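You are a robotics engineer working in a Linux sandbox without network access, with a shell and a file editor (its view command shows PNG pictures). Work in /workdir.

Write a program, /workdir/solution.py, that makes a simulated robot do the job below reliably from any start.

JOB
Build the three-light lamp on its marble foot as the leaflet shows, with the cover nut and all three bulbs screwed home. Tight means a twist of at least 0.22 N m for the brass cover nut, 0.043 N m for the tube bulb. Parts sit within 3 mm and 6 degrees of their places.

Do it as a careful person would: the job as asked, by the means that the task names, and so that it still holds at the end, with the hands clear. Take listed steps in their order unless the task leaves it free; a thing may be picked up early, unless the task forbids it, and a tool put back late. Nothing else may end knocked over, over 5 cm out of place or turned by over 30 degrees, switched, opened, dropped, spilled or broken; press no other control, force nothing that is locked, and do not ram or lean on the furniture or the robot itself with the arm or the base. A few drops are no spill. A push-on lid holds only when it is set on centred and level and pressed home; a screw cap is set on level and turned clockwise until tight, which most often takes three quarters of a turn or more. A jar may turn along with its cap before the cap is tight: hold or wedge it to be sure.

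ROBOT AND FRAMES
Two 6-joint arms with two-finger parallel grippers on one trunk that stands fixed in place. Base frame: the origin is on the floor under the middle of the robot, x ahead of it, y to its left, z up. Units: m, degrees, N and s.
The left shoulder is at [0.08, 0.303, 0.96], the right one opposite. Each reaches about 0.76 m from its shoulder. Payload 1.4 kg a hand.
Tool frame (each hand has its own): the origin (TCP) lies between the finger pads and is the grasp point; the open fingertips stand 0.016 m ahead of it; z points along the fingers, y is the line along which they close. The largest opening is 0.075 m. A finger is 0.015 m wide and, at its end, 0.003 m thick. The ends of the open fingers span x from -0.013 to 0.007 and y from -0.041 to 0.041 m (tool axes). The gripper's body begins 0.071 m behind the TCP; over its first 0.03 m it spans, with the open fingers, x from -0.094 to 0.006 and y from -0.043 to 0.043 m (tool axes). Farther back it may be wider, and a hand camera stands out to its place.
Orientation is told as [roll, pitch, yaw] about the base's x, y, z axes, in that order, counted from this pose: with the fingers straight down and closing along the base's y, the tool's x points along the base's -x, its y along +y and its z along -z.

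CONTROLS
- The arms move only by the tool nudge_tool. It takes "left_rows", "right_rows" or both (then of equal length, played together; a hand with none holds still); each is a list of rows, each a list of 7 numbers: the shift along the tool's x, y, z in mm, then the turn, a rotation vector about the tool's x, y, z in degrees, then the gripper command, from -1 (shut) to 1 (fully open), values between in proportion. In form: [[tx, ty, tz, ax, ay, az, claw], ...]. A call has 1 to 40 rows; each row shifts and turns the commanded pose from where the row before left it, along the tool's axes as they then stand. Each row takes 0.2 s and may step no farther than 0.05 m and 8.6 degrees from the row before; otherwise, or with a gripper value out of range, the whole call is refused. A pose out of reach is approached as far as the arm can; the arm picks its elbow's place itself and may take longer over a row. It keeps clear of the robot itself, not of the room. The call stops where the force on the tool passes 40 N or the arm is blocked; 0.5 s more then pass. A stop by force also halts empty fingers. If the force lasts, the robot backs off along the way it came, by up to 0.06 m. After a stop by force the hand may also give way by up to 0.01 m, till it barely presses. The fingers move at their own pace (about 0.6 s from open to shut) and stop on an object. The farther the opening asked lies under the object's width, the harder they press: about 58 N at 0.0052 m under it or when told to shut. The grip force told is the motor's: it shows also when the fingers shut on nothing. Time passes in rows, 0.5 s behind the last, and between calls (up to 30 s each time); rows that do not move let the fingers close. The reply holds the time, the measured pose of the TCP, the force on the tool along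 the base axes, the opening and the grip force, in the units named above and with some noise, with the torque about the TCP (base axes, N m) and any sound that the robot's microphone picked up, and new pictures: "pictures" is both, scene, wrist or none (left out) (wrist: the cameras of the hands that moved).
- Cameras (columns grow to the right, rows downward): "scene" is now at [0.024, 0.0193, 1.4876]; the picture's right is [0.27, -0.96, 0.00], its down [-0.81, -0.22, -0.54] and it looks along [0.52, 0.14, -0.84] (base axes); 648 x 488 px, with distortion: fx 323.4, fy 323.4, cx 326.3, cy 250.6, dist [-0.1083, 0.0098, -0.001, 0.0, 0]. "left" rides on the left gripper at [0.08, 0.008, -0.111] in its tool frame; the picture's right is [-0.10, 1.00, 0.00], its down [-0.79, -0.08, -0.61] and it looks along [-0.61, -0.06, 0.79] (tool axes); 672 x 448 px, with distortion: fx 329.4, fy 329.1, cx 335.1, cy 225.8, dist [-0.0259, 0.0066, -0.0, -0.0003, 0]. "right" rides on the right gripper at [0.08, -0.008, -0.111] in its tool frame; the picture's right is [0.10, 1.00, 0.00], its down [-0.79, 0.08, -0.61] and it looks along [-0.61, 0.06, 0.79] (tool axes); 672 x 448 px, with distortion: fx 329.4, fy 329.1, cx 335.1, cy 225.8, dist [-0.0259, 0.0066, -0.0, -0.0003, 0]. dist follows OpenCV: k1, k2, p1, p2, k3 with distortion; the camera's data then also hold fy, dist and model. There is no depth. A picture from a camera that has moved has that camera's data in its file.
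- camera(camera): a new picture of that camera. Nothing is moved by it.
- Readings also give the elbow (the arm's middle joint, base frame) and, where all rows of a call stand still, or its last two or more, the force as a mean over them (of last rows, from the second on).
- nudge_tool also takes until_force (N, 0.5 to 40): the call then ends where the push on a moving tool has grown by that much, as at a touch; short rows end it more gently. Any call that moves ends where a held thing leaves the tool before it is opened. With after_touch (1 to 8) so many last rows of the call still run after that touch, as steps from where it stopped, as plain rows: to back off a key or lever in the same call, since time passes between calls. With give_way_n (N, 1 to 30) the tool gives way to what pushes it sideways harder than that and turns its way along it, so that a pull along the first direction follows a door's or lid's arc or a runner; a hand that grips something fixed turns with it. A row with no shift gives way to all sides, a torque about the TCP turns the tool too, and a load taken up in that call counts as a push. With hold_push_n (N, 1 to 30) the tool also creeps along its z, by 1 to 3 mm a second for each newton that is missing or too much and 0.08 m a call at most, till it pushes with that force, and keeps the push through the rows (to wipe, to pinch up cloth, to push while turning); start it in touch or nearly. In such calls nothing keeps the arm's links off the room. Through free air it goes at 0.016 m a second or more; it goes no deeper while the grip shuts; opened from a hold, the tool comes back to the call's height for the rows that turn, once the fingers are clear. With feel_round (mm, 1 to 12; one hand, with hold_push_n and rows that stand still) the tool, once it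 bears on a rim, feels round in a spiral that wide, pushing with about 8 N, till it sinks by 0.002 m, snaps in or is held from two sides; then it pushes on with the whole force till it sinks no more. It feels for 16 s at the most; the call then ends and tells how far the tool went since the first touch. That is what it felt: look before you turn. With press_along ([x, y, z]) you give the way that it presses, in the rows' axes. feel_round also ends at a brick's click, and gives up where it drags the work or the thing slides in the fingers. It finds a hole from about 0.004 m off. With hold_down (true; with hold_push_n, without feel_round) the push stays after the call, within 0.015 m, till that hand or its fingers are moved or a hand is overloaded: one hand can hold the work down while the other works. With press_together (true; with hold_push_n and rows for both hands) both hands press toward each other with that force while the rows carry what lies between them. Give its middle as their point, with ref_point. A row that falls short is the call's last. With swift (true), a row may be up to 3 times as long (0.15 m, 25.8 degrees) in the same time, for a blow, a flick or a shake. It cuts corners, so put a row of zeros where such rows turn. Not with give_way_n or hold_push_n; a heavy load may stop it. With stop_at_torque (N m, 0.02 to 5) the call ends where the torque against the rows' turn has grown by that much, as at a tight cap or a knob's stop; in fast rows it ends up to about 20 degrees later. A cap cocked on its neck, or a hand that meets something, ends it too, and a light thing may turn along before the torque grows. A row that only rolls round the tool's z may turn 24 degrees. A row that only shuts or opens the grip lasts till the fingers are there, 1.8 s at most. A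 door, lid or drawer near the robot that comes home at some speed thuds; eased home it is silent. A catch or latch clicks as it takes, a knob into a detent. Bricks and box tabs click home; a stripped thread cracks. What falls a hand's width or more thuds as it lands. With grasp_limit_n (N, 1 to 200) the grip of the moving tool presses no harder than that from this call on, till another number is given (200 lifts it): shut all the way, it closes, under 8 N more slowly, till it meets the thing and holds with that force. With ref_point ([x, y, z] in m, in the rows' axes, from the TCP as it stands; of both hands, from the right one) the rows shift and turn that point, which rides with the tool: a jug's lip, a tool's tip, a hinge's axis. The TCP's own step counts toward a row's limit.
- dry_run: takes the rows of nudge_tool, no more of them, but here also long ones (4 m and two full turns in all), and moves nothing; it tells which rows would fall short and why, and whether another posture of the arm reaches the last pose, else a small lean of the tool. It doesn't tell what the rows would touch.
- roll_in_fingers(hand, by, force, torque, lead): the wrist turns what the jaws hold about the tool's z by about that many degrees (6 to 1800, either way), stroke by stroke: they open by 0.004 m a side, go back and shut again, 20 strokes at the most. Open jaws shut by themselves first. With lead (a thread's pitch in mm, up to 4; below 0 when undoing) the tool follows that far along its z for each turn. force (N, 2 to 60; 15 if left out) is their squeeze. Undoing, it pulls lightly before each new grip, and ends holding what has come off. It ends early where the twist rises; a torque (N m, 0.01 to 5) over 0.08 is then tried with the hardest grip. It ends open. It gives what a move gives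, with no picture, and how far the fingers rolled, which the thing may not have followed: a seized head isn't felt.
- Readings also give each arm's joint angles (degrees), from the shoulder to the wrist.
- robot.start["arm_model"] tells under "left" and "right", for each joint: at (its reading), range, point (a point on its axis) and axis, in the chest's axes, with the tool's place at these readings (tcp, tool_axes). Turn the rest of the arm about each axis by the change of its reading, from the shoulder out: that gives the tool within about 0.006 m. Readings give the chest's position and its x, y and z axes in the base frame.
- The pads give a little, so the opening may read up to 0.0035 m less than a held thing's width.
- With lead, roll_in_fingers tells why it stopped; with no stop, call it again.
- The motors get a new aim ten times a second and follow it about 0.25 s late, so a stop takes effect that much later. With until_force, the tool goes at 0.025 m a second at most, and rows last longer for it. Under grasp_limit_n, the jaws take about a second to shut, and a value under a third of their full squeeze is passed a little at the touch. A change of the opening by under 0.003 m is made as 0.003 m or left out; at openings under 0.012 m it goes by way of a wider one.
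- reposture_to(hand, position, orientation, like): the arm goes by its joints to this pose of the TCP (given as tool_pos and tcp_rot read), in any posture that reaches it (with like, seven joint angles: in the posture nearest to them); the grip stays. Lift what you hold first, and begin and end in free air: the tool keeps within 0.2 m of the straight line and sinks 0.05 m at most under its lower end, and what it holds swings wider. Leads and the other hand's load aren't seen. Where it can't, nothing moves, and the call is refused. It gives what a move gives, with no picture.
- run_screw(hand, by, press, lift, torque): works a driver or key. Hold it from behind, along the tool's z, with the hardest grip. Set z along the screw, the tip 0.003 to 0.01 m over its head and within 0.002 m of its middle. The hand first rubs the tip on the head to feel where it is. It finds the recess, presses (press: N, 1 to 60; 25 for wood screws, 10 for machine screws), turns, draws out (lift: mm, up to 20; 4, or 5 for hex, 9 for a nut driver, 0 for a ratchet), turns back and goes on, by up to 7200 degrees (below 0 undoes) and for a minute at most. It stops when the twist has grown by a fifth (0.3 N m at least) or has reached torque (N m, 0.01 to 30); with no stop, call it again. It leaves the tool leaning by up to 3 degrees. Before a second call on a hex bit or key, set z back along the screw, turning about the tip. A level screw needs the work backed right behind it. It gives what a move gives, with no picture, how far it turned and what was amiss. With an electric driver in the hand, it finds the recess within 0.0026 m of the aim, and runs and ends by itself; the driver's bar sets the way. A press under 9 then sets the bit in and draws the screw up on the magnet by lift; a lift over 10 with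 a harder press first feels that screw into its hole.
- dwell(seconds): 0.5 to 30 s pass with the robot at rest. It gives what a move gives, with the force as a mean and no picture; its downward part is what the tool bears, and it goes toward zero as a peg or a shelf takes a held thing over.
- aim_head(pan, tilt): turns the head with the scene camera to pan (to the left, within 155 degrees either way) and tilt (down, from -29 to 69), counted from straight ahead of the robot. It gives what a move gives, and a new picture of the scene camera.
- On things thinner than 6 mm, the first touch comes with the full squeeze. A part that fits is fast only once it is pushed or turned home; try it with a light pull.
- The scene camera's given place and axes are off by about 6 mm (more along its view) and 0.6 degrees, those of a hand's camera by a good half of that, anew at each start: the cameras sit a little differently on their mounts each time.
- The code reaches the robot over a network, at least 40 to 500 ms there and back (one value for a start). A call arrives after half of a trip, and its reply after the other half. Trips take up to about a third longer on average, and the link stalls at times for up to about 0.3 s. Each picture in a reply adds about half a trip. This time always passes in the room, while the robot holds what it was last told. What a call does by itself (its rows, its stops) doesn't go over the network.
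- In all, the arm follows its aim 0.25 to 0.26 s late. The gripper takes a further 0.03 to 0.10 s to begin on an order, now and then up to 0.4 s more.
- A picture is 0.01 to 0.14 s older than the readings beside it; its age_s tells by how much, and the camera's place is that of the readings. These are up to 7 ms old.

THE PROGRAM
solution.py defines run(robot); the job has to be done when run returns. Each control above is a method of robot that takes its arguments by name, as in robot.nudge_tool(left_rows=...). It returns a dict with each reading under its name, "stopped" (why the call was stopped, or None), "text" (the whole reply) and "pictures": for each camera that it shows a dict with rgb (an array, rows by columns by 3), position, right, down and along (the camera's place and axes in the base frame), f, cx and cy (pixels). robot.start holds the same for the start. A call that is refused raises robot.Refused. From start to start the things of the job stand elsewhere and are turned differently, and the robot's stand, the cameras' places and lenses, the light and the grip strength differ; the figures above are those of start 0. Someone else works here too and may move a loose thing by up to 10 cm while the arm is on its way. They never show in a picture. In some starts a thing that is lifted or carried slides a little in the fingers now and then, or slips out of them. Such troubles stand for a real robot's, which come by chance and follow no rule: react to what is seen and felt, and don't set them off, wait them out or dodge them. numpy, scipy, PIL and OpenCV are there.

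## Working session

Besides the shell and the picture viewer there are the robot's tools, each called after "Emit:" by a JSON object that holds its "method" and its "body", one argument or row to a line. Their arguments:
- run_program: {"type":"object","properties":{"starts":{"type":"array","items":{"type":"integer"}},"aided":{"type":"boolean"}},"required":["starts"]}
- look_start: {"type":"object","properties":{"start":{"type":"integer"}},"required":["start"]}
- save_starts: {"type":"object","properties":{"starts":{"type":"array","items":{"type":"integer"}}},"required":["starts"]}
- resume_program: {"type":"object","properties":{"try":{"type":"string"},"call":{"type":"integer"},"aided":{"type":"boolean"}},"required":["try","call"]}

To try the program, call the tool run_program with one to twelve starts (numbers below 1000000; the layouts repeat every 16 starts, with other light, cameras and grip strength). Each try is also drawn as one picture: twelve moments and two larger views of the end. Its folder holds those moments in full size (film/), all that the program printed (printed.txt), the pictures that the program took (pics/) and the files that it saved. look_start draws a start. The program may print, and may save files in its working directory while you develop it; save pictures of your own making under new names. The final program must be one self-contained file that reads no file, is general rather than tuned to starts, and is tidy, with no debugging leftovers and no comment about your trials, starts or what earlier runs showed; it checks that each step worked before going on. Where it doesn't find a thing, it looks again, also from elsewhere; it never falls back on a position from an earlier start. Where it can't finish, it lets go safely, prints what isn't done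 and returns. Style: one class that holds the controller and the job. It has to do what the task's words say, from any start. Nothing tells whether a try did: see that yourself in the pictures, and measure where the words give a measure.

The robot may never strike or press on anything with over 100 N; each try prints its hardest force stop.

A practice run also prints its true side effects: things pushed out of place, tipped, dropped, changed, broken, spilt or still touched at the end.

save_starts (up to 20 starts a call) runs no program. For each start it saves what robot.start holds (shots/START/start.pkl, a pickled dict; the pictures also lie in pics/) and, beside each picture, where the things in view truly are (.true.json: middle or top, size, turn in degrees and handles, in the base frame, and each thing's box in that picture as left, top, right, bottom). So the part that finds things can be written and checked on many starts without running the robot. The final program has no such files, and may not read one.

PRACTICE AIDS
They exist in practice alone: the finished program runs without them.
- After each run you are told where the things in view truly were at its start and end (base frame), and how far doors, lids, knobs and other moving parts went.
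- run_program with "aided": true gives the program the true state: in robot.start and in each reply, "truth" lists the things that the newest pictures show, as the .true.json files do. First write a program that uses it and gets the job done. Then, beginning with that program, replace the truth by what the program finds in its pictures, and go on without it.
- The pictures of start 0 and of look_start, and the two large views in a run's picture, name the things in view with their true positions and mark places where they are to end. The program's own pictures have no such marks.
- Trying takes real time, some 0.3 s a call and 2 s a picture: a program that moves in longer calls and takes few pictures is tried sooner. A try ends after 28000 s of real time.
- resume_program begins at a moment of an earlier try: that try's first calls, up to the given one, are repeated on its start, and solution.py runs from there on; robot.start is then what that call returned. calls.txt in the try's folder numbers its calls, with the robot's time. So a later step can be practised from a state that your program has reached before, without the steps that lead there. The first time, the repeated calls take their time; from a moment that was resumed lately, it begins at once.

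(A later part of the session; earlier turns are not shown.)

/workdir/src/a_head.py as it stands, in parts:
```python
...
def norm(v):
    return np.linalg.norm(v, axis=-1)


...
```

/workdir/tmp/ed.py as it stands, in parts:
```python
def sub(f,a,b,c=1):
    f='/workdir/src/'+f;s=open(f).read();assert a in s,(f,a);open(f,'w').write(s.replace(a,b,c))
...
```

```bash
cd /workdir && cat src/d_look.py src/e_plan.py
```

```text
    # ------------------------------------------------------------ looking

    def view(self, hand):
        picture = self.reply["pictures"][hand]
        view = Record(hand=hand, rgb=picture["rgb"], given=camera_pose(picture), dist=np.array(picture["dist"], float),
                      K=np.array([[picture["f"], 0, picture["cx"]], [0, picture["fy"], picture["cy"]], [0, 0, 1]]),
                      q=self.joints(hand), read=self.read_pose(hand), widths={h: self.width(h) for h in HANDS},
                      readings={h: (self.joints(h), self.read_pose(h)) for h in HANDS})
        return prepare(self.placed(view))

    def look(self, hand):
        self.reply = {**self.reply, "pictures": self.robot.camera(camera=hand)["pictures"]}
        return self.view(hand)

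    def placed(self, view, T=None):
        """Sets where a view's camera and the hands were."""
        tools = {hand: self.correction(hand, q) @ read for hand, (q, read) in view.readings.items()}
        tool = tools[view.hand]
        view.T = seated(tool @ inv(view.read) @ view.given, tool, self.errors[view.hand][6:12]) if T is None else T
        view.hands = [shape for hand in HANDS for shape in hand_shapes(tools[hand], view.widths[hand])]
        view.open = 1 - painted(view, view.hands)
        return view

    def look_round(self):
        """Takes both cameras over the empty-handed round of stations."""
        views = []
        for stations in zip(*SURVEY.values()):
            ways = {hand: self.swing(hand, self.goal(hand), station(*s)) for hand, s in zip(SURVEY, stations)}
            self.play({hand: way + way[-1:] * 2 for hand, way in ways.items()}, pictures="wrist")
            views += [self.view(hand) for hand in HANDS]
        return views

    def shapes(self, *but):
        return [(SHAPES[part.kind], part.T) for part in self.parts if not any(part is b for b in but)]

    def loose(self, kind):
        return [part for part in self.parts if part.kind == kind and part.stack is None]

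    def missing(self):
        counts = {kind: count - sum(part.kind == kind for part in self.parts) for kind, count in COUNTS.items()}
        return {kind: count for kind, count in counts.items() if count}

    def add_missing(self, views, region, rests):
        things, self.guesses = find_things(views, self.bare, region, self.missing(), self.shapes(), rests)
        self.parts += [Record(kind=thing.kind, T=thing.T, hand=None, stack=None, cleared=False, share=thing.share) for thing in things]
        self.say('found', [(t.kind, round(t.share, 2), round(lean_of(t.T) / DEG)) for t in things if len(things) < 5], self.missing())  #D

    def refit(self, views, lift):
        for part in self.parts:
            others = self.shapes(part)
            found = locate(best_views(views, SHAPES[part.kind], part.T, 4, others), part.kind, part.T, 2 * MM, others,
                           lift, any_yaw=part.kind == "bulb")
            part.T, part.share = found.T, found.share

    def survey(self):
        """Learns the arms' errors, finds the things, and maps the table."""
        views = self.look_round()
        self.errors = bundle_adjust(views)[0]
        self.map_table(views)

    def map_table(self, views):
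        self.bare = {hand: table_hue([view for view in views if view.hand == hand]) for hand in HANDS}
        self.region = work_region(bare_table(views, self.bare))
        self.add_missing(views, self.region, usual_rests)
        self.refit(views, 3 * MM)
        self.level = levelling(self.parts)
        for view in views:
            self.placed(view, self.level @ view.T)
        for part in self.parts:
            part.T = grounded(part.kind, shifted(part.T, carry(self.level, part.T[:3, 3]) - part.T[:3, 3]))
        if self.missing():
            self.add_missing(views, self.region, usual_rests)
        self.refit(views, MM)
        covered = np.any([footprint(*thing) for thing in self.shapes()], 0)
        top = bare_table(views, self.bare)
        free = top | (distance_to(covered) < 0.012)
        holes = ndimage.label(~free)[0]
        self.free = free | (np.bincount(holes.ravel()) < 100)[holes]
        self.clutter = clutter(self.free, top)

    # ------------------------------------------------------------ planning

    def room(self, hand=None, but=(), more=()):
        """What a hand has to keep clear of: things, clutter and, if the hand is named, the other arm."""
        things = self.shapes(*but, *[part for part in self.parts if part.hand and part.hand == hand]) + list(more)
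        points = np.vstack([self.clutter] + [carry(T, shape.skin) for shape, T in things])
        balls = []
        if hand:
            middles, radii = padded(*arm_balls(OTHER[hand], self.tool(OTHER[hand])[None], self.width(OTHER[hand])))
            balls = list(zip(middles[0], radii))
        return Record(tree=cKDTree(points, balanced_tree=False), balls=balls)

    def strain(self, hand, tools):
        """The cost of standing near the ends of the joints."""
        room = inverse(hand, inv(self.level) @ tools, self.errors[hand][:6])[1]
        return np.where(room > 4 * DEG, (np.maximum(18 * DEG - room, 0) / (8 * DEG)) ** 2, np.inf)

    def reach_cost(self, hand, tools, opening, rise):
        """The cost of holding at tool poses, drawing back from them and rising from them."""
        cost = np.full(len(tools), np.inf)
        k = (finger_height(tools, opening) > MM) & (tools[:, 2, 2] < 0.3)
        stations = [tools[k], tools[k] @ pose((0, 0, -BACK)), shifted(tools[k], rise * UP)]
        cost[k] = (np.max([self.strain(hand, T) for T in stations], 0)
                   + ((np.arccos(np.minimum(-tools[k, 2, 2], 1)) - 20 * DEG) / (25 * DEG)) ** 2 + (np.abs(tools[k, 2, 1]) / 0.25) ** 2)
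        return cost

    def room_cost(self, hand, tools, opening, rise, room):
        stations = [tools @ pose((0, 0, -share * BACK)) for share in (0, 0.3, 1)]
        stations += [shifted(tools, share * rise * UP) for share in (0.4, 1)]
        return crowding(np.min([hand_gaps(room, hand, T, opening) for T in stations], 0))

    def hold_costs(self, hand, kind, T, rise, room, building=False):
        """The cost of each of a thing's holds where it rests at T."""
        holds = HOLDS[kind]
        tools = T @ holds.T
        cost = self.reach_cost(hand, tools, holds.opening, rise)
        cost[(cost > 12) | ~holds.clear | (building & ~holds.builds)] = np.inf
        if len(k := np.flatnonzero(np.isfinite(cost))):
            cost[k] += self.room_cost(hand, tools[k], holds.opening[k], rise, room)
        return cost + self.setbacks * self.dice.random(holds.family.max() + 1)[holds.family]

    def free_spots(self, kind, attitude, count, keep_off):
        """Poses, at random, at which a thing could rest on bare table with room round it."""
        shape = SHAPES[kind]
        covered = np.any([footprint(*thing) for thing in keep_off], 0)
        room = np.minimum(distance_to(~self.free) + 5 * MM, distance_to(covered))
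        cells = np.argwhere(room > 0.02)
        spots = MAP[tuple(cells[self.dice.integers(len(cells), size=count)].T)]
        poses = pose(np.c_[spots, 0 * spots[:, 0]], np.outer(self.dice.uniform(0, 2 * np.pi, count), UP))
        poses = poses @ resting(kind, attitude)
        rim = np.round((carry(poses, thinned(shape.corners, 15 * MM))[..., :2] - MAP[0, 0]) / CELL).astype(int)
        gap = room[tuple(np.moveaxis(np.clip(rim, 0, np.array(room.shape) - 1), -1, 0))].min(1)
        return poses, np.where(gap > 0.015, (np.maximum(0.04 - gap, 0) / 0.015) ** 2, np.inf)

    def draw(self, costs, count):
        odds = np.exp((costs.min() - costs) / 1.5)
        return self.dice.choice(len(costs), count, p=odds / odds.sum())

    def plan_relay(self, part, giver, starts, taker, ends, ghosts=(), count=20000):
        """The best way to set a thing down on the table, so that it can be taken on from there."""
        holds = HOLDS[part.kind]
        stands = part.kind != "bulb" and part.T[2, 2] < 0.98
        attitude = np.eye(4) if stands else shifted(part.T, -part.T[:3, 3])
        poses, cost = self.free_spots(part.kind, attitude, count, self.shapes(part) + list(ghosts))
        i, j = self.draw(starts.costs, count), self.draw(ends, count)
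        give, take = poses @ starts.T[i], poses @ holds.T[j]
        cost += starts.costs[i] + ends[j] + 2 * norm(poses[:, :2, 3] - part.T[:2, 3])
        k = np.isfinite(cost)
        cost[k] += (self.reach_cost(giver, give[k], starts.opening[i[k]], BACK)
                    + self.reach_cost(taker, take[k], holds.opening[j[k]], BACK))
        now, later = self.room(but=[part]), self.room(but=[part], more=ghosts)
        k, total = cheapest(cost, lambda k: self.room_cost(giver, give[k], starts.opening[i[k]], BACK, now)
                            + self.room_cost(taker, take[k], holds.opening[j[k]], BACK, later))
        return Record(way="table", hand=giver, cost=total + 4, **{} if k is None else dict(hold=i[k], T=poses[k]))

    def plan_handover(self, part, giver, starts, ends, count=40000):
        """The best way to pass a thing to the other hand in the air."""
        holds, taker, dice = HOLDS[part.kind], OTHER[giver], self.dice
        i, j = self.draw(starts.costs, count), self.draw(ends, count)
        at = dice.uniform((0.22, -0.25, 0.84), (0.46, 0.25, 1.08), (count, 3))
        take = tool_pose(at, dice.uniform(-130, 30, count) * DEG * SIDE[taker], dice.uniform(0, 100, count) * DEG)
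        take = take @ pose(turn=np.outer(dice.normal(0, 25 * DEG, count), UP))
        poses = take @ inv(holds.T)[j]
        give = poses @ starts.T[i]
        cost = starts.costs[i] + ends[j] + 10 * (at[:, 2] - 0.84) + 2 * (1 + take[:, 2, 2]) ** 2
        cost += np.where((give[:, :3, 2] * take[:, :3, 2]).sum(1) < 0.4, 0, np.inf)
        for hand, tools in ((giver, give), (taker, take)):
            for back in (0, BACK):
                k = np.isfinite(cost)
                cost[k] += self.strain(hand, tools[k] @ pose((0, 0, -back))) / 2
        room = self.room(but=[part])

        def further(k):
            arms = [[padded(*arm_balls(hand, tools[k] @ pose((0, 0, -back)), opening)) for back in (0, 0.02, BACK)]
                    for hand, tools, opening in ((giver, give, starts.opening[i[k]]), (taker, take, holds.opening[j[k]]))]
            apart = np.min([(norm(a[:, :, None] - b[:, None]) - ra[:, None] - rb).min((1, 2))
                            for (a, ra), (b, rb) in [(arms[0][0], arm) for arm in arms[1]]
                            + [(arm, arms[1][0]) for arm in arms[0][1:]]], 0)
            clear = np.min([np.minimum(gaps(room, a, r), (a[..., 2] - r).min(1) - TABLE) for a, r in arms[0] + arms[1]], 0)
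            return crowding(apart) + crowding(clear - 0.005)

        k, total = cheapest(cost, further)
        return Record(way="air", hand=giver, cost=total + 4,
                      **{} if k is None else dict(hold=i[k], T=poses[k], next_hold=j[k]))

    def start_holds(self, part):
        """For each hand that could take a thing, or has it: the holds to start from."""
        holds, starts = HOLDS[part.kind], {}
        if part.hand:
            return {part.hand: Record(T=part.hold[None], costs=np.zeros(1), opening=holds.opening[[part.hold_index]],
                                      index=np.array([part.hold_index]))}
        room = self.room(but=[part])
        for hand in HANDS:
            costs = self.hold_costs(hand, part.kind, part.T, BACK, room)
            if len(k := np.flatnonzero(np.isfinite(costs))):
                starts[hand] = Record(T=holds.T[k], costs=costs[k], opening=holds.opening[k], index=k)
        return starts

    def end_holds(self, part, seat):
        """For each hand that reaches a seat: what each hold costs there."""
        holds, room, ends = HOLDS[part.kind], self.room(but=[part]), {}
        for hand in HANDS:
            costs = self.hold_costs(hand, part.kind, seat, SEATS[part.kind][1] * MM + 0.03, room, building=True)
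            best = np.full(holds.family.max() + 1, np.inf)
            np.minimum.at(best, holds.family, costs)
            if np.isfinite(best).any():
                ends[hand] = best[holds.family]
        return ends

    def plan_relays(self, part, starts, ends, ghosts=()):
        if part.kind == "bulb":
            ends = {hand: np.where(HOLDS["bulb"].passes, 5.0, np.inf) for hand in HANDS}
        return [self.plan_relay(part, giver, starts[giver], taker, ends[taker], ghosts) for giver in starts for taker in ends]

    def best_leg(self, legs, starts):
        leg = min(legs, key=lambda leg: leg.cost, default=Record(cost=np.inf))
        if np.isfinite(leg.cost):
            leg.hold = starts[leg.hand].index[leg.hold]
        return leg

    def best_turn(self, part, seat):
        """The turn on its seat, among those that a held part's shape allows, at which the hand has it easiest; its cost."""
        turns, rise = SPINS[::{"arm": 36, "hub": 12}.get(part.kind, 1)], SEATS[part.kind][1] * MM + 0.03
        tools, opening = seat @ turns @ part.hold, np.full(len(turns), HOLDS[part.kind].opening[part.hold_index])
        room = self.room(but=[part])
        k, cost = cheapest(self.reach_cost(part.hand, tools, opening, rise),
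                           lambda k: self.room_cost(part.hand, tools[k], opening[k], rise, room))
        return turns[k or 0], cost

    def plan_move(self, part, seat, ends, detours):
        """The first leg of the best way to bring a thing to its seat."""
        starts, legs = self.start_holds(part), []
        for hand in HANDS:
            if hand in starts and hand in ends:
                costs = starts[hand].costs + ends[hand][starts[hand].index]
                if part.hand:
                    costs[0] = self.best_turn(part, seat)[1] / 2 if HOLDS[part.kind].builds[part.hold_index] else np.inf
                legs.append(Record(way="direct", hand=hand, cost=costs.min(), hold=costs.argmin()))
            if detours and hand in starts and OTHER[hand] in ends and part.T[2, 2] < 0.9:
                legs.append(self.plan_handover(part, hand, starts[hand], ends[OTHER[hand]]))
        if detours and min([leg.cost for leg in legs] + [np.inf]) > 6 + 3 * (part.kind == "bulb"):
            legs += self.plan_relays(part, starts, ends, lamp_at(self.site))
        return self.best_leg(legs, starts)

    def plan_route(self, hand, start, end):
        """Stations between which the hand can swing, with what it holds, clear of everything."""
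        room, opening = self.room(hand), self.width(hand)
        load = [carry(inv(part.hold), thinned(SHAPES[part.kind].skin, 0.012)) for part in self.parts if part.hand == hand]

        def gap(tools):
            found = [hand_gaps(room, hand, tools, opening), finger_height(tools, opening)]
            for points in load:
                points = carry(tools, points)
                found += [gaps(room, points, 2 * MM), points[..., 2].min(1) - TABLE]
            return np.min(found, 0)

        ends = inverse(hand, np.array([start, end]))[0]
        end_gaps = gap(np.array([start, end]))
        for margin, count, spread in ((0.028, 40, 0.1), (0.016, 80, 0.14), (0.006, 120, 0.14)):
            stations = forward(hand, ends[0] + self.dice.uniform(-0.3, 1.3, (count, 1)).clip(0, 1) * (ends[1] - ends[0]))[0]
            stations = shifted(stations, self.dice.normal(0, spread / 2, (count, 3)) * (1, 1, 0)
                               + np.outer(self.dice.uniform(0, 1.5 * spread, count), UP))
            stations = stations @ pose(turn=np.outer(self.dice.uniform(0, 3 * spread, count), (0, -1, 0)))
            stations = stations[np.isfinite(self.strain(hand, stations))]
            stations = np.array([start, end, *stations[gap(stations) > margin]] if len(stations) else [start, end])
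            q = inverse(hand, stations)[0]
            lengths = norm((q[:, None] - q) * (0.4, 0.35, 0.3, 0.2, 0.15, 0.08)) + 0.03
            checked = set()
            for _ in range(150):
                before = sparse.csgraph.dijkstra(lengths, indices=1, return_predecessors=True)[1]
                path = [0]
                while path[-1] > 1 or len(path) == 1:
                    path.append(before[path[-1]])
                if path[-1] < 0:
                    break
                for a, b in set(zip(path, path[1:])) - checked:
                    tools = forward(hand, np.linspace(q[a], q[b], int(lengths[a, b] / 0.012) + 2))[0]
                    need = end_gaps[:, None] - 2 * MM + 0.25 * norm(tools[:, :3, 3] - stations[:2, None, :3, 3])
                    if (gap(tools) < np.minimum(need.min(0), margin)).any():
                        lengths[a, b] = lengths[b, a] = 0
                        break
                    checked.add((a, b))
                else:
                    return list(stations[path[1:]])
        raise Setback(f"no free way for the {hand} hand")

    def plan_site(self):
        """The pose of the foot, turned as the hub is to be, at which both hands reach the lamp best."""
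        foot, holds = self.loose("foot")[0], HOLDS["bulb"]
        tools, reaches = holds.T[holds.builds], np.arange(0.15, 0.72, 0.02)
        spots = np.vstack([foot.T[:2, 3], np.mgrid[0.32:0.47:0.01, -0.08:0.19:0.01].reshape(2, -1).T])
        spot, yaw = (a.ravel() for a in np.mgrid[:len(spots), 0:120:10])
        sites = pose(np.c_[spots[spot], np.full(len(spot), TABLE)], np.outer(yaw * DEG, UP))
        axes = np.stack([seat_on(sites, "arm", stack)[:, :2, 3] for stack in range(3)] + [spots[spot]], 1)
        cost = 2.0 * (spot > 0)
        for hand in HANDS:
            way = np.array([0.8, -0.6 * SIDE[hand], 0])
            ease = [self.reach_cost(hand, shifted(tools, shoulder(hand) + reach * way - 0.075 * UP), 0.04 + 0 * tools[:, 0, 0],
                                    0.08).min() for reach in reaches]
            cost += 2 * np.interp(norm(axes - shoulder(hand)[:2]), reaches, np.minimum(ease, 4)).sum(1)
        cells = tuple(np.moveaxis(np.round((axes - MAP[0, 0]) / CELL).astype(int), -1, 0))
        edge = distance_to(~self.free | footprint(SHAPES["block"], self.loose("block")[0].T) if self.loose("block") else ~self.free)
        cost += np.where((edge[cells][:, STEM] > 0.07) | (spot == 0), 0, np.inf)
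        cost += ((np.maximum(0.07 - cKDTree(self.clutter[self.clutter[:, 2] > TABLE + 0.06, :2]).query(axes)[0], 0) / 0.02) ** 2).sum(1)
        for part in self.parts:
            if part.kind in SEATS:
                gap = distance_to(footprint(SHAPES[part.kind], part.T))[cells]
                late = part.kind not in ("column", "hub")
                cost += 1.5 * ((gap[:, STEM] < 0.08) & (spot > 0) | late & (gap.min(1) < 0.04))
        self.say("site", sites[cost.argmin()][:2, 3], yaw[cost.argmin()], cost.min(), cost[spot == 0].min())  #D
        return sites[cost.argmin()]

    def in_the_way(self, part):
        """Whether a loose part stands where the foot is to go, or couldn't be taken once the lamp has grown."""
        foot = self.loose("foot")[0]
        gap = norm(carry(part.T, SHAPES[part.kind].spots)[:, :2] - self.site[:2, 3]).min()
        if gap > 0.22:
            return False
        if gap < 0.078 and norm(foot.T[:3, 3] - self.site[:3, 3]) > 0.012:
            return True
        kinds = [*SEATS, None]
        lamp = lamp_at(self.site, kinds[kinds.index(part.kind) + (COUNTS[part.kind] > 1)])
        earlier = [other for other in self.parts if other.kind in kinds[:kinds.index(part.kind)]]
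        room = self.room(but=[part, foot, *earlier], more=lamp)
        return min(self.hold_costs(hand, part.kind, part.T, BACK, room, part.kind != "bulb").min() for hand in HANDS) > 4

    def plan_view(self, hand, point, rise, distance, bearings, subjects=(), busy=(), count=4000):
        """A pose from which a hand's camera sees a point, from about that far and that steeply, and across the bearings."""
        dice = self.dice
        bearing, rises = dice.uniform(-np.pi, np.pi, count), rise + dice.uniform(-12, 35, count) * DEG
        distances = distance + dice.uniform(0, 0.13, count)
        eyes = point + distances[:, None] * np.c_[-np.cos(rises) * np.cos(bearing), -np.cos(rises) * np.sin(bearing), np.sin(rises)]
        aside, below = dice.uniform(-25, 25, count) * DEG, dice.uniform(16, 32, count) * DEG
        tools = tool_pose(eyes, bearing + aside, np.pi / 2 - rises - below) @ pose(-CAMERA)
        cost = (self.strain(hand, tools) + ((distances - distance) / 0.07) ** 2 + ((rises - rise) / (20 * DEG)) ** 2
                + sum(6 * np.cos(bearing - other) ** 2 for other in bearings) + (aside / (30 * DEG)) ** 2)
        room = self.room(hand)
        for T in busy:
            middles, radii = padded(*arm_balls(OTHER[hand], T[None], 0.075))
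            room.balls += list(zip(middles[0], radii))
        things = self.shapes(*subjects) + hand_shapes(self.tool(OTHER[hand]), self.width(OTHER[hand]))
        probes = point + np.array([(x, y, z) for x, y in ((16, 0), (-16, 0), (0, 16), (0, -16)) for z in (-20, -5, 15)]) * MM
        best, rest = np.split(np.argsort(cost), [1200])
        cost[rest] = np.inf
        cost[best] += crowding(hand_gaps(room, hand, tools[best], 0.075) - 0.012)
        k, total = cheapest(cost, lambda k: np.array([16 * hidden(eyes[n], probes, things).mean() for n in k]), 240)
        self.say("view", hand, total, None if k is None else (bearing[k] / DEG, rises[k] / DEG, distances[k] * 100))  #D
        return Record(cost=total, **{} if k is None else dict(T=tools[k], bearing=bearing[k]))

    def plan_strokes(self, part):
        """The hand, the first hold and the angle of the best stroke that turns a part clockwise."""
        holds, room, strokes = HOLDS[part.kind], self.room(but=[part]), []
        middle = shifted(self.seat(part.kind, part.stack), THREADS[part.kind].start / 2 * MM * UP)
        for hand in HANDS:
            costs = self.hold_costs(hand, part.kind, middle, 0.02, room, building=True) + (holds.tilt / (25 * DEG)) ** 2
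            worst = costs = costs.reshape(-1, 36)
            for steps in range(1, 17):
                worst = np.maximum(worst, np.roll(costs, steps, 1))
                if steps >= 4:
                    strokes.append((worst.min() + 70 / steps, hand, worst.argmin(), steps))
        cost, hand, index, steps = min(strokes)
        self.say("strokes", hand, cost, holds.tilt[index] / DEG, steps)  #D
        if not np.isfinite(cost):
            raise Setback(f"no room to turn the {part.kind}")
        return hand, holds.T[index], steps * 10 * DEG
```

```bash
cd /workdir && cat src/b1_shapes.py src/b4_plan.py && tail -30 runs/027_start1/dev.txt
```

```text
# ---------------------------------------------------------------- shapes

BRASS, RED, BLUE, WHITE, BLACK, WOOD, BARE, STEEL = range(8)


class Shape:
    """A skin of four-cornered facets, from lofts: (rings of corners in mm, paint)."""

    def __init__(self, *lofts, spacing=2.0, blank=lambda x, y, z: False):
        self.lofts, corners, facets, edges, paints = lofts, [], [], [], []
        for rings, paint in lofts:
            n, m = rings.shape[:2]
            v = sum(map(len, corners)) + np.arange(n * m).reshape(n, m)
            f = sum(map(len, facets)) + np.arange((n - 1) * m).reshape(n - 1, m)
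            w = np.roll(v, -1, 1)
            corners.append(rings.reshape(-1, 3) * MM)
            facets.append(np.stack([v[:-1], w[:-1], w[1:], v[1:]], -1).reshape(-1, 4))
            edges += [np.stack([v[1:-1], w[1:-1], f[:-1], f[1:]], -1).reshape(-1, 4),
                      np.stack([v[1:], v[:-1], np.roll(f, 1, 1), f], -1).reshape(-1, 4)]
            paints.append(np.full(f.size, paint))
        self.corners, edges = np.vstack(corners), np.vstack(edges)
        self.facets, self.paints = self.corners[np.vstack(facets)], np.concatenate(paints)
        areas = np.cross(self.facets[:, 2] - self.facets[:, 0], self.facets[:, 3] - self.facets[:, 1]) / 2
        self.normals, self.areas = unit(areas), norm(areas)
        lengths = norm(self.corners[edges[:, 1]] - self.corners[edges[:, 0]])
        counts = np.ceil(lengths / (spacing * MM) - 1e-3).astype(int)
        which = np.repeat(np.arange(len(edges)), counts)
        self.edges = edges[which]
        self.share = (np.arange(len(which)) - (np.cumsum(counts) - counts)[which] + 0.5) / counts[which]
        start, end = self.corners[self.edges[:, 0]], self.corners[self.edges[:, 1]]
        self.spots, self.along = start + self.share[:, None] * (end - start), unit(end - start)
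        self.lengths = (lengths / np.maximum(counts, 1))[which]
        self.sides = self.normals[self.edges[:, 2:]]
        self.crease = (((self.sides[:, 0] * self.sides[:, 1]).sum(1) < np.cos(50 * DEG))
                       & ~np.asarray(blank(*self.spots.T / MM)))
        self.middle = (self.corners.min(0) + self.corners.max(0)) / 2
        self.centre = self.areas @ self.facets.mean(1) / self.areas.sum()
        self.radius = norm(self.corners - self.middle).max()
        self.skin = thinned(self.spots, 5 * MM)

    def lofts_at(self, T):
        return [(carry(T, rings * MM) / MM, paint) for rings, paint in self.lofts]


def thinned(points, cell):
    return points[np.unique(np.floor(points / cell), axis=0, return_index=True)[1]]


def lathe(paint, profile, sides=32, at=(0, 0, 0)):
    """A turned body. The profile is r, z, r, z ... from the bottom's middle round the outside."""
    r, z = np.reshape(profile, (-1, 2)).T[..., None]
    angle = np.arange(sides) * 2 * np.pi / sides
    r = r * (1 + (np.pi / sides) ** 2 / 6)
    return np.stack(np.broadcast_arrays(r * np.cos(angle), r * np.sin(angle), z), -1) + at, paint


def stack(paint, outlines, heights):
    """A body through level outlines, closed at both ends."""
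    rings = [np.c_[outline, np.full(len(outline), z)] for outline, z in zip(outlines, heights)]
    return np.array([rings[0] * 0 + rings[0].mean(0), *rings, rings[-1] * 0 + rings[-1].mean(0)]), paint


def oblong(x0, x1, y0, y1):
    return np.array([[x0, y0], [x1, y0], [x1, y1], [x0, y1]], float)


def spun(loft, angle):
    return carry(upright(0, 0, 0, angle), loft[0]), loft[1]


def hub_shape(rim=29.0, floor=6.5, top=17.2, slot=8.2, flare=9.7, boss=9.0, boss_top=20.2, pin_top=21.3):
    def sector(half):
        angle = np.linspace(np.arcsin(half / rim), 120 * DEG - np.arcsin(half / rim), 9)
        return np.vstack([(half / np.sqrt(3), half), rim * np.c_[np.cos(angle), np.sin(angle)]])

    third = [(stack(BRASS, [sector(slot), sector(slot), sector(flare)], [floor, top - 2.5, top])[0][1:], BRASS),
             lathe(STEEL, [2.9, floor, 2.9, pin_top - 2.5, 1.3, pin_top, 0, pin_top], 12, (PIN / MM, 0, 0))]
    plate = lathe(BRASS, [0, 0, rim, 0, rim, floor, boss, floor, boss, boss_top, 4, boss_top, 4, 0], 36)
    return Shape(plate, *[spun(loft, k * 120 * DEG) for loft in third for k in range(3)],
                 blank=lambda x, y, z: (abs(z - floor) < 0.1) & (np.cos(3 * np.arctan2(y, x)) < 0.6))


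def arm_shape(base=14.4, seat=25.0, tube=9.65, inner=-83.3, outer=-60.2, half=7.55, high=13.9, neck=5.8):
    x, z = np.linspace(outer, 1 - base, 11), 7 + 12.2 * np.sin(np.linspace(0, np.pi, 11)) ** 1.5
    slope = np.arctan(np.gradient(z, x))[:, None]
    c, s = neck * np.cos(np.arange(12) * 30 * DEG), neck * np.sin(np.arange(12) * 30 * DEG)
    bow = np.stack(np.broadcast_arrays(x[:, None] - s * np.sin(slope), c, z[:, None] + s * np.cos(slope)), -1)
    return Shape(lathe(BLACK, [0, 0, base, 0, base, seat, tube, seat, tube, seat + 0.1]),
                 lathe(BRASS, [tube, seat, tube, 78.5, tube - 1.2, 80, 7.45, 80, 7.45, 60]),
                 stack(BLACK, [oblong(inner, outer, -half, half)] * 2, [0, high]), (bow, BLACK),
                 lathe(BLACK, [3.1, high, 3.1, high + 0.1, 0, high + 0.1], 12, (-EYE / MM, 0, 0)))


def finger_shape(side):
    z, x, inner, outer = np.array([[-76, -94, 3, 25], [-53, -80, 3, 25], [-32, -45, 1.5, 17.5], [-10, -26, 0, 8],
                                   [0, -17, 0, 6], [15, -4, 0, 3]]).T
    y = np.sort([side * inner, side * outer], 0)
    return Shape(stack(BLACK, [oblong(x[k], 7, *y[:, k]) for k in range(6)], z))


PIN, EYE = 19.8 * MM, 74.9 * MM        # hub's middle to a pin; an arm's tube to its eye
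HOLES = (-52, 0, 52)                   # mm along the block
FINGERS = {side: finger_shape(side) for side in (1, -1)}
PALM = Shape(stack(BLACK, [oblong(-94, 8, -43, 43)] * 2, [-105, -62]))
SHAPES = {
    "foot": Shape(lathe(WHITE, [0, 0, 67.8, 0, 67.8, 14.1, 61.5, 18.3, 3.65, 22.6], 48),
                  lathe(BRASS, [3.65, 22.6, 3.65, 115, 2.5, 118, 0, 118], 16), spacing=3),
    "column": Shape(lathe(RED, [0, 0, 24, 0, 24, 4.7, 15.2, 9.9, 20.5, 17, 22.8, 25, 21.4, 30, 17.3, 38, 12.4, 46.1,
                                20.6, 53, 20.6, 58, 4.2, 58, 4.2, 40])),
    "hub": hub_shape(),
    "arm": arm_shape(),
    "nut": Shape(lathe(BRASS, [0, 0, 27, 0, 27, 2.1, 12, 6.3, 12, 19.1, 13.85, 22.8, 13.95, 28.8, 12.3, 34, 9.1, 38.2,
                               4.8, 41, 0, 41.9])),
    "cup": Shape(lathe(BRASS, [12.5, 0, 23, 0, 25.5, 10.6, 22.9, 10.6, 20.9, 2.6, 10.1, 2.6, 12.5, 0])),
    "sleeve": Shape(lathe(WHITE, [0, 0, 13.45, 0, 13.45, 37, 18.95, 37, 18.95, 40, 13.4, 40, 13.4, 48.2, 12.2, 50,
                                  9.9, 50, 9.9, 20])),
    "bulb": Shape(lathe(STEEL, [0, 0, 4.1, 0, 6.5, 2.8, 6.5, 13.9, 0, 13.9], 24),
                  lathe(WHITE, [0, 13.9, 9, 13.9, 12, 21.4, 12, 47, 9.55, 54.2, 4.1, 57.6, 0, 57.7], 24)),
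    "shade": Shape(lathe(BLUE, [46.5, 0, 48, 0, 27.8, 69, 26.7, 69.6], 40),
                   lathe(WHITE, [26.7, 69.6, 26.7, 69.7, 23.7, 69.7, 23.7, 60], 40), spacing=3),
    "block": Shape(stack(WOOD, [oblong(-80, 80, -22, 22)] * 2, [0, 18]),
                   *[lathe(WOOD, [7.2, 18, 7.2, 18.1, 0, 18.1], 16, (x, 0, 0)) for x in HOLES], spacing=3),
}


def hand_shapes(tool, opening):
    return [(PALM, tool)] + [(FINGERS[s], tool @ pose((0, s * opening / 2, 0))) for s in (1, -1)]


def joined(things, about=np.zeros(3), within=np.inf):
    """Several things, given as (shape, pose), as one shape that is fitted by its edges near a point."""
    def gathered(name, moves):
        return np.concatenate([getattr(shape, name) @ T[:3, :3].T + moves * T[:3, 3] for shape, T in things])

    spots, corners = gathered("spots", 1), gathered("corners", 1)
    near, middle = norm(spots - about) < within, (corners.min(0) + corners.max(0)) / 2
    return Record(spots=spots[near], along=gathered("along", 0)[near], sides=gathered("sides", 0)[near],
                  lengths=np.concatenate([shape.lengths for shape, _ in things])[near],
                  crease=np.concatenate([shape.crease for shape, _ in things])[near], corners=corners, middle=middle,
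                  facets=gathered("facets", 1), normals=gathered("normals", 0), radius=norm(corners - middle).max())


# ---------------------------------------------------------------- holds and the room they need

# height on the thing, its width there, how far ahead of the TCP the pads meet it (mm); whether it is fit to build with
GRIPS = {"foot": [(62, 7.2, 0, 1)], "column": [(55.5, 41.2, 2, 1), (25, 45.6, 3, 0)], "hub": [(12.5, 58, 7, 1)],
         "arm": [(62, 19.3, 0, 1), (13, 28.8, 6, 0)], "nut": [(26, 27.9, 3, 1)], "cup": [(10.6, 51, 9, 1)],
         "sleeve": [(38.5, 37.9, 3, 1), (14, 26.9, 5, 0)], "shade": [(62, 63.5, 9, 1)],
         "bulb": [(42, 24, 3, 1), (34, 24, 7, 0), (23, 24, 7, 0), (4.5, 13, 7, 0)]}
SQUEEZE = {"foot": 200, "column": 30, "hub": 35, "arm": 45, "nut": 30, "cup": 18, "sleeve": 18, "shade": 14, "bulb": 14}
DROOP = {"foot": 0.022}      # how far a thing's weight pulls the hand down
TILTS = np.r_[-135:-14:15, 0, 8, 15, 22, 30, 37, 45, 52, 60:136:15] * DEG
SPINS = upright(0, 0, 0) @ pose(turn=np.outer(np.arange(36) * 10 * DEG, UP))
BACK = 0.065        # how far the hand draws back from a hold
CAMERA = np.array([0.08, 0, -0.111])

# balls that fill the hand: x, y, z and radius in mm
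FINGER_BALLS = np.array([(x, y, z, r) for xs, y, z, r in [
    ((-2, 5), 1.7, 12, 3), ((-11, -4, 3), 2.7, 3, 4), ((-19, -8, 2), 4, -8, 5.5), ((-29, -14, 0), 7.5, -22, 8),
    ((-44, -23, -3), 11, -38, 11), ((-68, -48, -28, -6), 14, -56, 14)] for x in xs]) * MM
BODY_BALLS = np.array([(x, y, -86, 26) for x in (-74, -44, -14) for y in (-24, 24)]
                      + [(-44, 0, -125, 40), (-44, 0, -166, 46), (88, 0, -121, 31), (25, 0, -115, 14),
                         (52, 0, -118, 14)]) * MM
FINGER_CORNERS = np.array([(x, y, z) for x, z, ys in [(7, 15, (0, 3)), (-4, 15, (0, 3)), (-17, 0, (6,)), (-80, -53, (25,))]
                           for y in ys]) * MM


def both_fingers(points, opening):
    points = points + np.multiply.outer(opening / 2, (0, 1, 0))[..., None, :]
    return np.concatenate([points, points * (1, -1, 1)], -2)


def widest_between(shape, tool):
    """The opening at which the fingers, or a slightly larger pair, would first meet a thing."""
    x, y, z = carry(inv(tool), shape.spots).T / MM
    between = (z < 16) & (x < 8) & (x > np.interp(z, (-76, -53, -32, -10, 0, 15), (-94, -80, -45, -26, -17, -4)) - 2)
    return 2 * MM * (np.abs(y) - np.interp(z, (-53, -15), (3, 0)))[between].max(initial=0)


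def holds_of(kind):
    """The tool poses, in a thing's own frame, at which the hand may hold it."""
    spins = np.arange(3, 36, 6) if kind == "hub" else np.arange(36)
    grip, tilt, spin = (a.ravel() for a in np.meshgrid(np.arange(len(GRIPS[kind])), TILTS, spins, indexing="ij"))
    height, width, lead, firm = np.array(GRIPS[kind], float)[grip].T
    T = SPINS[spin] @ tool_pose(np.outer(height * MM, UP), 0 * tilt, tilt) @ pose(np.outer(-lead * MM, UP))
    _, first, family = np.unique(np.c_[grip, tilt, spin % {"arm": 36, "hub": 12}.get(kind, 1)], axis=0,
                                 return_index=True, return_inverse=True)
    skin = cKDTree(SHAPES[kind].skin)
    clear = np.array([widest_between(SHAPES[kind], T[k]) < (width[k] + 3.5) * MM
                      and (skin.query(carry(T[k], BODY_BALLS[:, :3]))[0] > BODY_BALLS[:, 3]).all() for k in first])[family]
    return Record(T=T, width=width * MM, tilt=tilt, family=family, clear=clear, opening=np.minimum(width + 20, 75) * MM,
                  builds=(firm > 0) & (tilt >= 0) & (tilt < 46 * DEG),
                  passes=clear & (height < 25) & (np.abs(tilt + np.pi / 2) < 0.3))


HOLDS = {kind: holds_of(kind) for kind in GRIPS}


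def arm_balls(hand, tools, opening):
    """Middles and radii of balls that fill fingers, hand and forearm at each tool pose."""
    points = forward(hand, inverse(hand, tools)[0])[1]
    fore = points[:, 3, None] + np.linspace(0, 1, 5)[:, None] * (points[:, 2, None] - points[:, 3, None])
    return (np.concatenate([carry(tools, both_fingers(FINGER_BALLS[:, :3], opening)), carry(tools, BODY_BALLS[:, :3]),
                            fore], 1), np.r_[FINGER_BALLS[:, 3], FINGER_BALLS[:, 3], BODY_BALLS[:, 3], [0.05] * 5])


def padded(middles, radii):
    """An arm's balls with the room that the robot keeps between its arms."""
    return middles, radii + np.where(radii > 0.025, 14 * MM, MM)


def finger_height(tools, opening):
    return carry(tools, both_fingers(FINGER_CORNERS, opening))[..., 2].min(-1) - TABLE


def gaps(room, middles, radii):
    """How far each set of balls keeps from the points in the room, the other arm and the robot's deck and shoulders."""
    near = np.minimum(room.tree.query(middles, distance_upper_bound=0.085)[0], 0.085)
    deck = norm(np.maximum(np.abs(middles - (-0.2, 0, 0.83)) - (0.36, 0.42, 0.063), 0)) - 4 * MM
    shoulders = norm(np.maximum(np.abs(np.abs(middles) - (0.06, 0.3, 0.94)) - (0, 0, 0.05), 0)) - 0.056
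    near = np.minimum(near, np.minimum(deck, shoulders))
    for middle, radius in room.balls:
        near = np.minimum(near, norm(middles - middle) - radius)
    return (near - radii).min(-1)


def hand_gaps(room, hand, tools, opening):
    middles, radii = arm_balls(hand, tools, opening)
    body = 2 * len(FINGER_BALLS)
    return np.minimum(gaps(room, middles, radii), (middles[:, body:, 2] - radii[body:]).min(1) - TABLE)


def crowding(gap):
    """The cost of coming this near to something."""
    return np.where(gap > 1.5 * MM, (np.maximum(12 * MM - gap, 0) / (4.5 * MM)) ** 2, np.inf)


def cheapest(costs, further, most=900):
    """The choice whose known cost and further cost add up least, and that sum. Further costs are found lazily."""
    order, best = np.argsort(costs)[:most], (None, np.inf)
    for first in range(0, len(order), 60):
        batch = order[first:first + 60]
        batch = batch[costs[batch] < best[1]]
        if not len(batch):
            break
        total = costs[batch] + further(batch)
        if total.min() < best[1]:
            best = batch[total.argmin()], total.min()
    return best
616 settle left [ 0.3  0.3 -1.5] [ 0.4 -0.1 -0. ]
618   fit parts16 l 0.0 0 [0. 0. 0. 0.]
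618   fit parts16 r 0.68 1869 [-0.2  0.1  0.8  0.1]
618 lamp [-0.7  0.3  1.2] 0.11 0.68 2
618   fit parts4 l 0.0 0 [0. 0. 0. 0. 0. 0.]
618   fit held shade l 0.68 970 [-0.3  0.6  0.1  0.5 -0.2 -0.2]
618   fit parts4 r 0.73 680 [-0.1  0.1  0.   0.5  0.4  0.1]
618   fit held shade r 0.65 474 [-0.8 -0.3  0.4  1.  -0.7 -0.6]
618   fit near r 0.94 56 [ 0.3 -0.1 -0.  -0.1 -0.2  0. ]
618   fit near r 0.0 0 [0. 0. 0. 0. 0. 0.]
618 Traceback (most recent call last):
  File "solution.py", line 7, in run
    b.work();b.leave();b.mark('end')
    ~~~~~~^^
  File "all", line 1959, in work
  File "all", line 1931, in next_step
  File "all", line 1915, in bring
  File "all", line 1798, in mount
  File "all", line 1578, in sight
  File "all", line 1561, in fit_near
  File "/workdir/devrun.py", line 29, in show
    s._k+=1;cv2.imwrite(f'fits/{s.robot._n:04d}_{s._k:04d}.jpg',crop(v,shape,found.T,others,f'{s.robot._n}{v.hand[0]} {t} {found.share:.2f}'))
                                                                ~~~~^^^^^^^^^^^^^^^^^^^^^^^^^^^^^^^^^^^^^^^^^^^^^^^^^^^^^^^^^^^^^^^^^^^^^^^^^
  File "/workdir/devrun.py", line 10, in crop
    lo,hi=np.clip(px.min(0),0,v.rgb.shape[1::-1]),np.clip(px.max(0),0,v.rgb.shape[1::-1]);c=(lo+hi)/2;w=max((hi-lo).max()*1.25,30);s=-size/w
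                  ~~~~~~^^^
    return umr_minimum(a, axis, None, out, keepdims, initial, where)
ValueError: zero-size array to reduction operation minimum which has no identity
```

```bash
cd /workdir && cat tmp/ed.py && python - <<'E'
import sys; sys.path.insert(0,'tmp')
from ed import *
sub('b1_shapes.py',"""    near, middle = norm(spots - about) < within, (corners.min(0) + corners.max(0)) / 2
""","""    distances, middle = norm(spots - about), (corners.min(0) + corners.max(0)) / 2
    near = distances < max(within, distances.min() + within / 3)
""")
E
grep -n "distances" src/b1_shapes.py; ls runs/027_start1 runs/026_start1 | head -40; ls *.png tmp/*.png | head -30
```

```text
def sub(f,a,b,c=1):
    f='/workdir/src/'+f;s=open(f).read();assert a in s,(f,a);open(f,'w').write(s.replace(a,b,c))
def between(f,a,b,new):
    f='/workdir/src/'+f;s=open(f).read();i=s.index(a);j=s.index(b,i) if b else len(s);open(f,'w').write(s[:i]+new+s[j:])
138:    distances, middle = norm(spots - about), (corners.min(0) + corners.max(0)) / 2
139:    near = distances < max(within, distances.min() + within / 3)
runs/026_start1:
calls.txt
ck_467.pkl
ck_509.pkl
ck_522.pkl
ck_534.pkl
ck_537.pkl
ck_555.pkl
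ck_567.pkl
ck_605.pkl
ck_618.pkl
ck_621.pkl
ck_631.pkl
ck_634.pkl
ck_644.pkl
dev.txt
film
film.png
fits
log.pkl
pics
printed.txt
solution.py

runs/027_start1:
calls.txt
ck_605.pkl
ck_613.pkl
dev.txt
film
film.png
fits
log.pkl
pics
printed.txt
solution.py
tmp/a.png
tmp/b.png
tmp/sc0.png
tmp/sc1.png
tmp/sc2.png
tmp/sc3.pngls: cannot access '*.png': No such file or directory
```

Emit:
{"method": "resume_program", "body": {
  "try": "026_start1",
  "call": 605
}}

```text
start 1: the program ran to its end; ended at 1866 s after 101 calls; force stops 0; side effects: none; picture: runs/028_start1/film.png
truly, at the start (base frame, m): marble lamp foot middle [0.383, 0.036, 0.799], turned -89.0 degrees; turned red column middle [0.468, -0.108, 0.769], turned -114.0 degrees; brass arm hub middle [0.38, -0.143, 0.751], turned 23.0 degrees; black lamp arm middle [0.27, -0.296, 0.78], turned -90.0 degrees; brass drip cup middle [0.281, 0.19, 0.745], turned -69.0 degrees; cream candle sleeve middle [0.262, 0.09, 0.765], turned -103.0 degrees; indigo candle shade middle [0.25, 0.501, 0.775], turned 17.0 degrees; black lamp arm middle [0.269, -0.203, 0.78], turned 179.0 degrees; brass drip cup middle [0.367, 0.188, 0.745], turned 44.0 degrees; cream candle sleeve middle [0.236, 0.276, 0.765], turned -125.0 degrees; indigo candle shade middle [0.392, 0.45, 0.775], turned -98.0 degrees; black lamp arm middle [0.396, -0.342, 0.78], turned -84.0 degrees; brass drip cup middle [0.47, 0.154, 0.745], turned -84.0 degrees; cream candle sleeve middle [0.315, 0.292, 0.765], turned -63.0 degrees; indigo candle shade middle [0.422, 0.303, 0.775], turned -86.0 degrees; brass cover nut middle [0.249, -0.001, 0.761], turned -11.0 degrees
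truly, at the end (base frame, m): marble lamp foot middle [0.382, 0.036, 0.799], turned -89.0 degrees; turned red column middle [0.382, 0.036, 0.793], turned -113.0 degrees; brass arm hub middle [0.383, 0.036, 0.833], turned -30.0 degrees; black lamp arm middle [0.351, -0.015, 0.87], turned -123.0 degrees; brass drip cup middle [0.478, 0.033, 0.861], turned -41.0 degrees; indigo candle shade middle [0.478, 0.033, 0.928], turned 15.0 degrees; black lamp arm middle [0.354, 0.089, 0.87], turned 118.0 degrees; brass drip cup middle [0.333, -0.044, 0.861], turned 53.0 degrees; cream candle sleeve middle [0.478, 0.033, 0.884], turned -71.0 degrees; indigo candle shade middle [0.337, 0.119, 0.928], turned -132.0 degrees; black lamp arm middle [0.442, 0.034, 0.87], turned -2.0 degrees; cream candle sleeve middle [0.333, -0.044, 0.884], turned -117.0 degrees; indigo candle shade middle [0.333, -0.045, 0.928], turned -35.0 degrees; brass cover nut middle [0.382, 0.036, 0.866], turned 65.0 degrees; tube bulb middle [0.338, 0.12, 0.925], turned 4.0 degrees; tube bulb middle [0.332, -0.044, 0.925], turned -81.0 degrees
Setback: the left hand was stopped on its way.
Setback: the shade slipped out of the fingers.
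```

View /workdir/runs/028_start1/film.png

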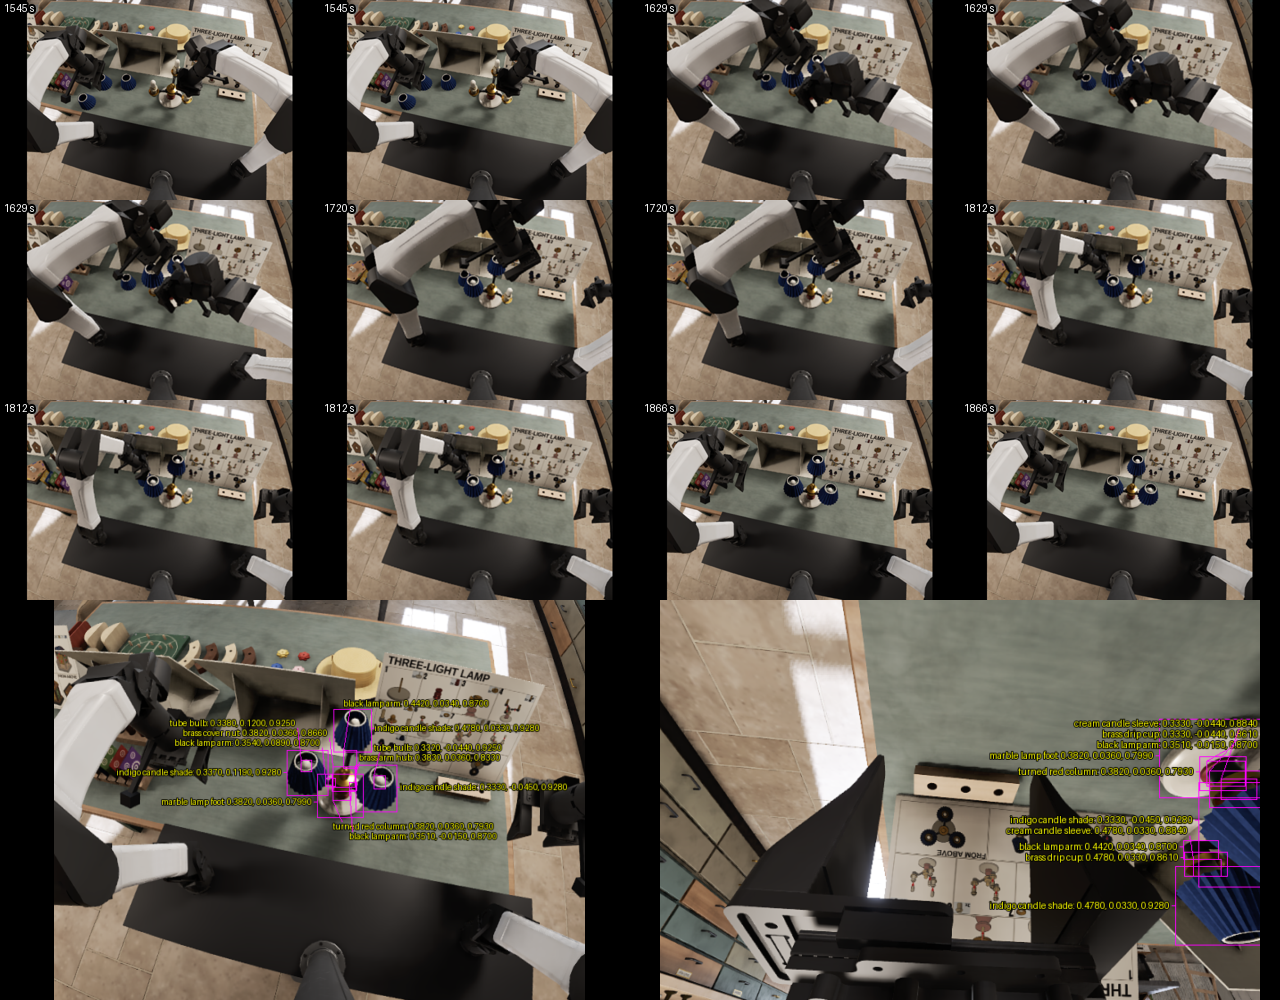

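```bash
cd /workdir && grep -v "  fit\|settle\|hold moved\|view " runs/028_start1/dev.txt
```

```text
605 ===== shade 0 clock 1547.0 real 0 cpu 1
605 leg shade direct left 0.92
607 rests shade [-0.3 -0.   2.8]
610 rests shade [-0.6  0.1 -0. ]
612 gripped shade left 37.0 [-0.9  0.4 -0.6] -0.6 13.4
613 ===== mount shade 0 clock 1567.2 real 15 cpu 2
618 lamp [-0.6  0.1  1.2] 0.1 0.7 2
618 sight right [ 1.8 -1.6 -0.4] [-1.2 -0.2 -0.7] [0.3 1.6 0.7]
618 miss [ 3.2 -0.3 69.5]
621 entered [-0.3  0.7 -8.5] [0.9, -1.5, 0.6]
622 lowered [ 2.9 -0.6 -0.4] [2.4, -1.5, 1.6]
625 lamp [ 0.2 -0.2  1.3] 0.09 0.64 2
625 seated [-0.6  0.6  0.3] 0.0 0.68 787
625 seated [ 1.7 -2.   0.4] 0.0 0.66 595
625 ===== shade 1 clock 1596.9 real 53 cpu 4
625 leg shade direct left 0.12
627 rests shade [0.1 0.7 0.4]
630 rests shade [ 0.1 -0.1 -0.3]
632 gripped shade left 22.0 [ 0.2  0.9 -0.7] 0.3 15.7
633 ===== mount shade 1 clock 1619.4 real 69 cpu 5
638 lamp [0.4 0.2 0. ] -0.03 0.65 1
638 sight right [ 1.5  1.6 -5.4] [ 0.2 -0.8 -0.1] [0.9 1.4 0.7]
638 miss [-0.8 -1.5 67.1]
641 entered [-0.1  0.1 -9.9] [-0.5, -0.1, -1.2]
642 lowered [-1.  -1.7 -0.3] [0.4, -0.4, 3.6]
645 lamp [-0.9  1.   1.8] 0.13 0.61 1
645 seated [-2.7  0.2 -1.7] 0.0 0.62 944
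645 seated [-2.1  2.  -0.3] 0.0 0.81 556
645 ===== shade 2 clock 1646.4 real 105 cpu 7
645 leg shade direct left 0.32
647 rests shade [-1.3  0.2  0.1]
650 rests shade [ 0.5 -1.1  0.6]
652 gripped shade left 30.0 [-0.1 -0.2 -1.2] 0.6 16.8
653 ===== mount shade 2 clock 1667.7 real 120 cpu 8
654   !! ['heard: thud', 'stopped in row 6 (left hand): the held thing left the tool; the commanded pose is now the measured one']
654 SETBACK the left hand was stopped on its way
654 ===== shade 2 clock 1671.0 real 124 cpu 9
654 leg shade direct left 0.09
654 ===== mount shade 2 clock 1671.0 real 124 cpu 9
655 SETBACK the shade slipped out of the fingers
658 ===== shade 2 clock 1678.7 real 128 cpu 9
660   !! ['right hand out of reach, approached as far as the arm can: row 8 (row 8: the arm would meet the other arm; short by 0.008 m and 5.0 degrees)']
661 found [] {'shade': 1}
663 lamp [ 0.5 -1.7  0.5] -0.35 0.77 1
663 seated [ 0.8 -3.8 -6.2] 0.0 0.09 613
663 seated [ 0.1 -1.2  5. ] 0.0 0.12 928
663 seated [  1.4   0.3 -10.2] 9.54 0.08 600
663 seated [ 0.1 -0.3  1.2] 6.35 0.16 865
679 found [('shade', 0.7, 0)] {}
679 ===== shade 2 clock 1793.0 real 229 cpu 33
679 leg shade direct left 3.11
681 rests shade [-0.3 -2.   1.2]
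683 rests shade [0.4 1.8 0.1]
685 gripped shade left 37.0 [ 0.4  1.1 -0. ] 0.3 15.7
686 ===== mount shade 2 clock 1815.9 real 245 cpu 33
691 lamp [-1.   0.6  1.9] 0.47 0.7 1
691 sight right [ 3.4 -4.   1.1] [-0.6 -0.8  0.5] [0.6 1.5 0.5]
691 miss [ 0.5  5.  72.9]
696 lamp [-0.2  0.5  1.7] -0.56 0.69 1
696 sight right [-0.3  1.  -0.6] [-0.7 -0.3  0.2] [0.7 1.6 0.6]
696 miss [-0.6  0.7 64.6]
700 entered [-1.4 -0.3 -9. ] [-0.2, 0.8, -0.6]
701 lowered [ 1.4  2.6 -0. ] [-0.5, -0.4, 1.6]
704 lamp [ 0.2 -0.8  1.5] 0.24 0.65 1
704 seated [0.2 0.6 0.5] 0.0 0.7 816
704 seated [2.4 1.9 0.1] 0.0 0.78 571
706 ===== end clock 1865.6 real 297 cpu 37
```

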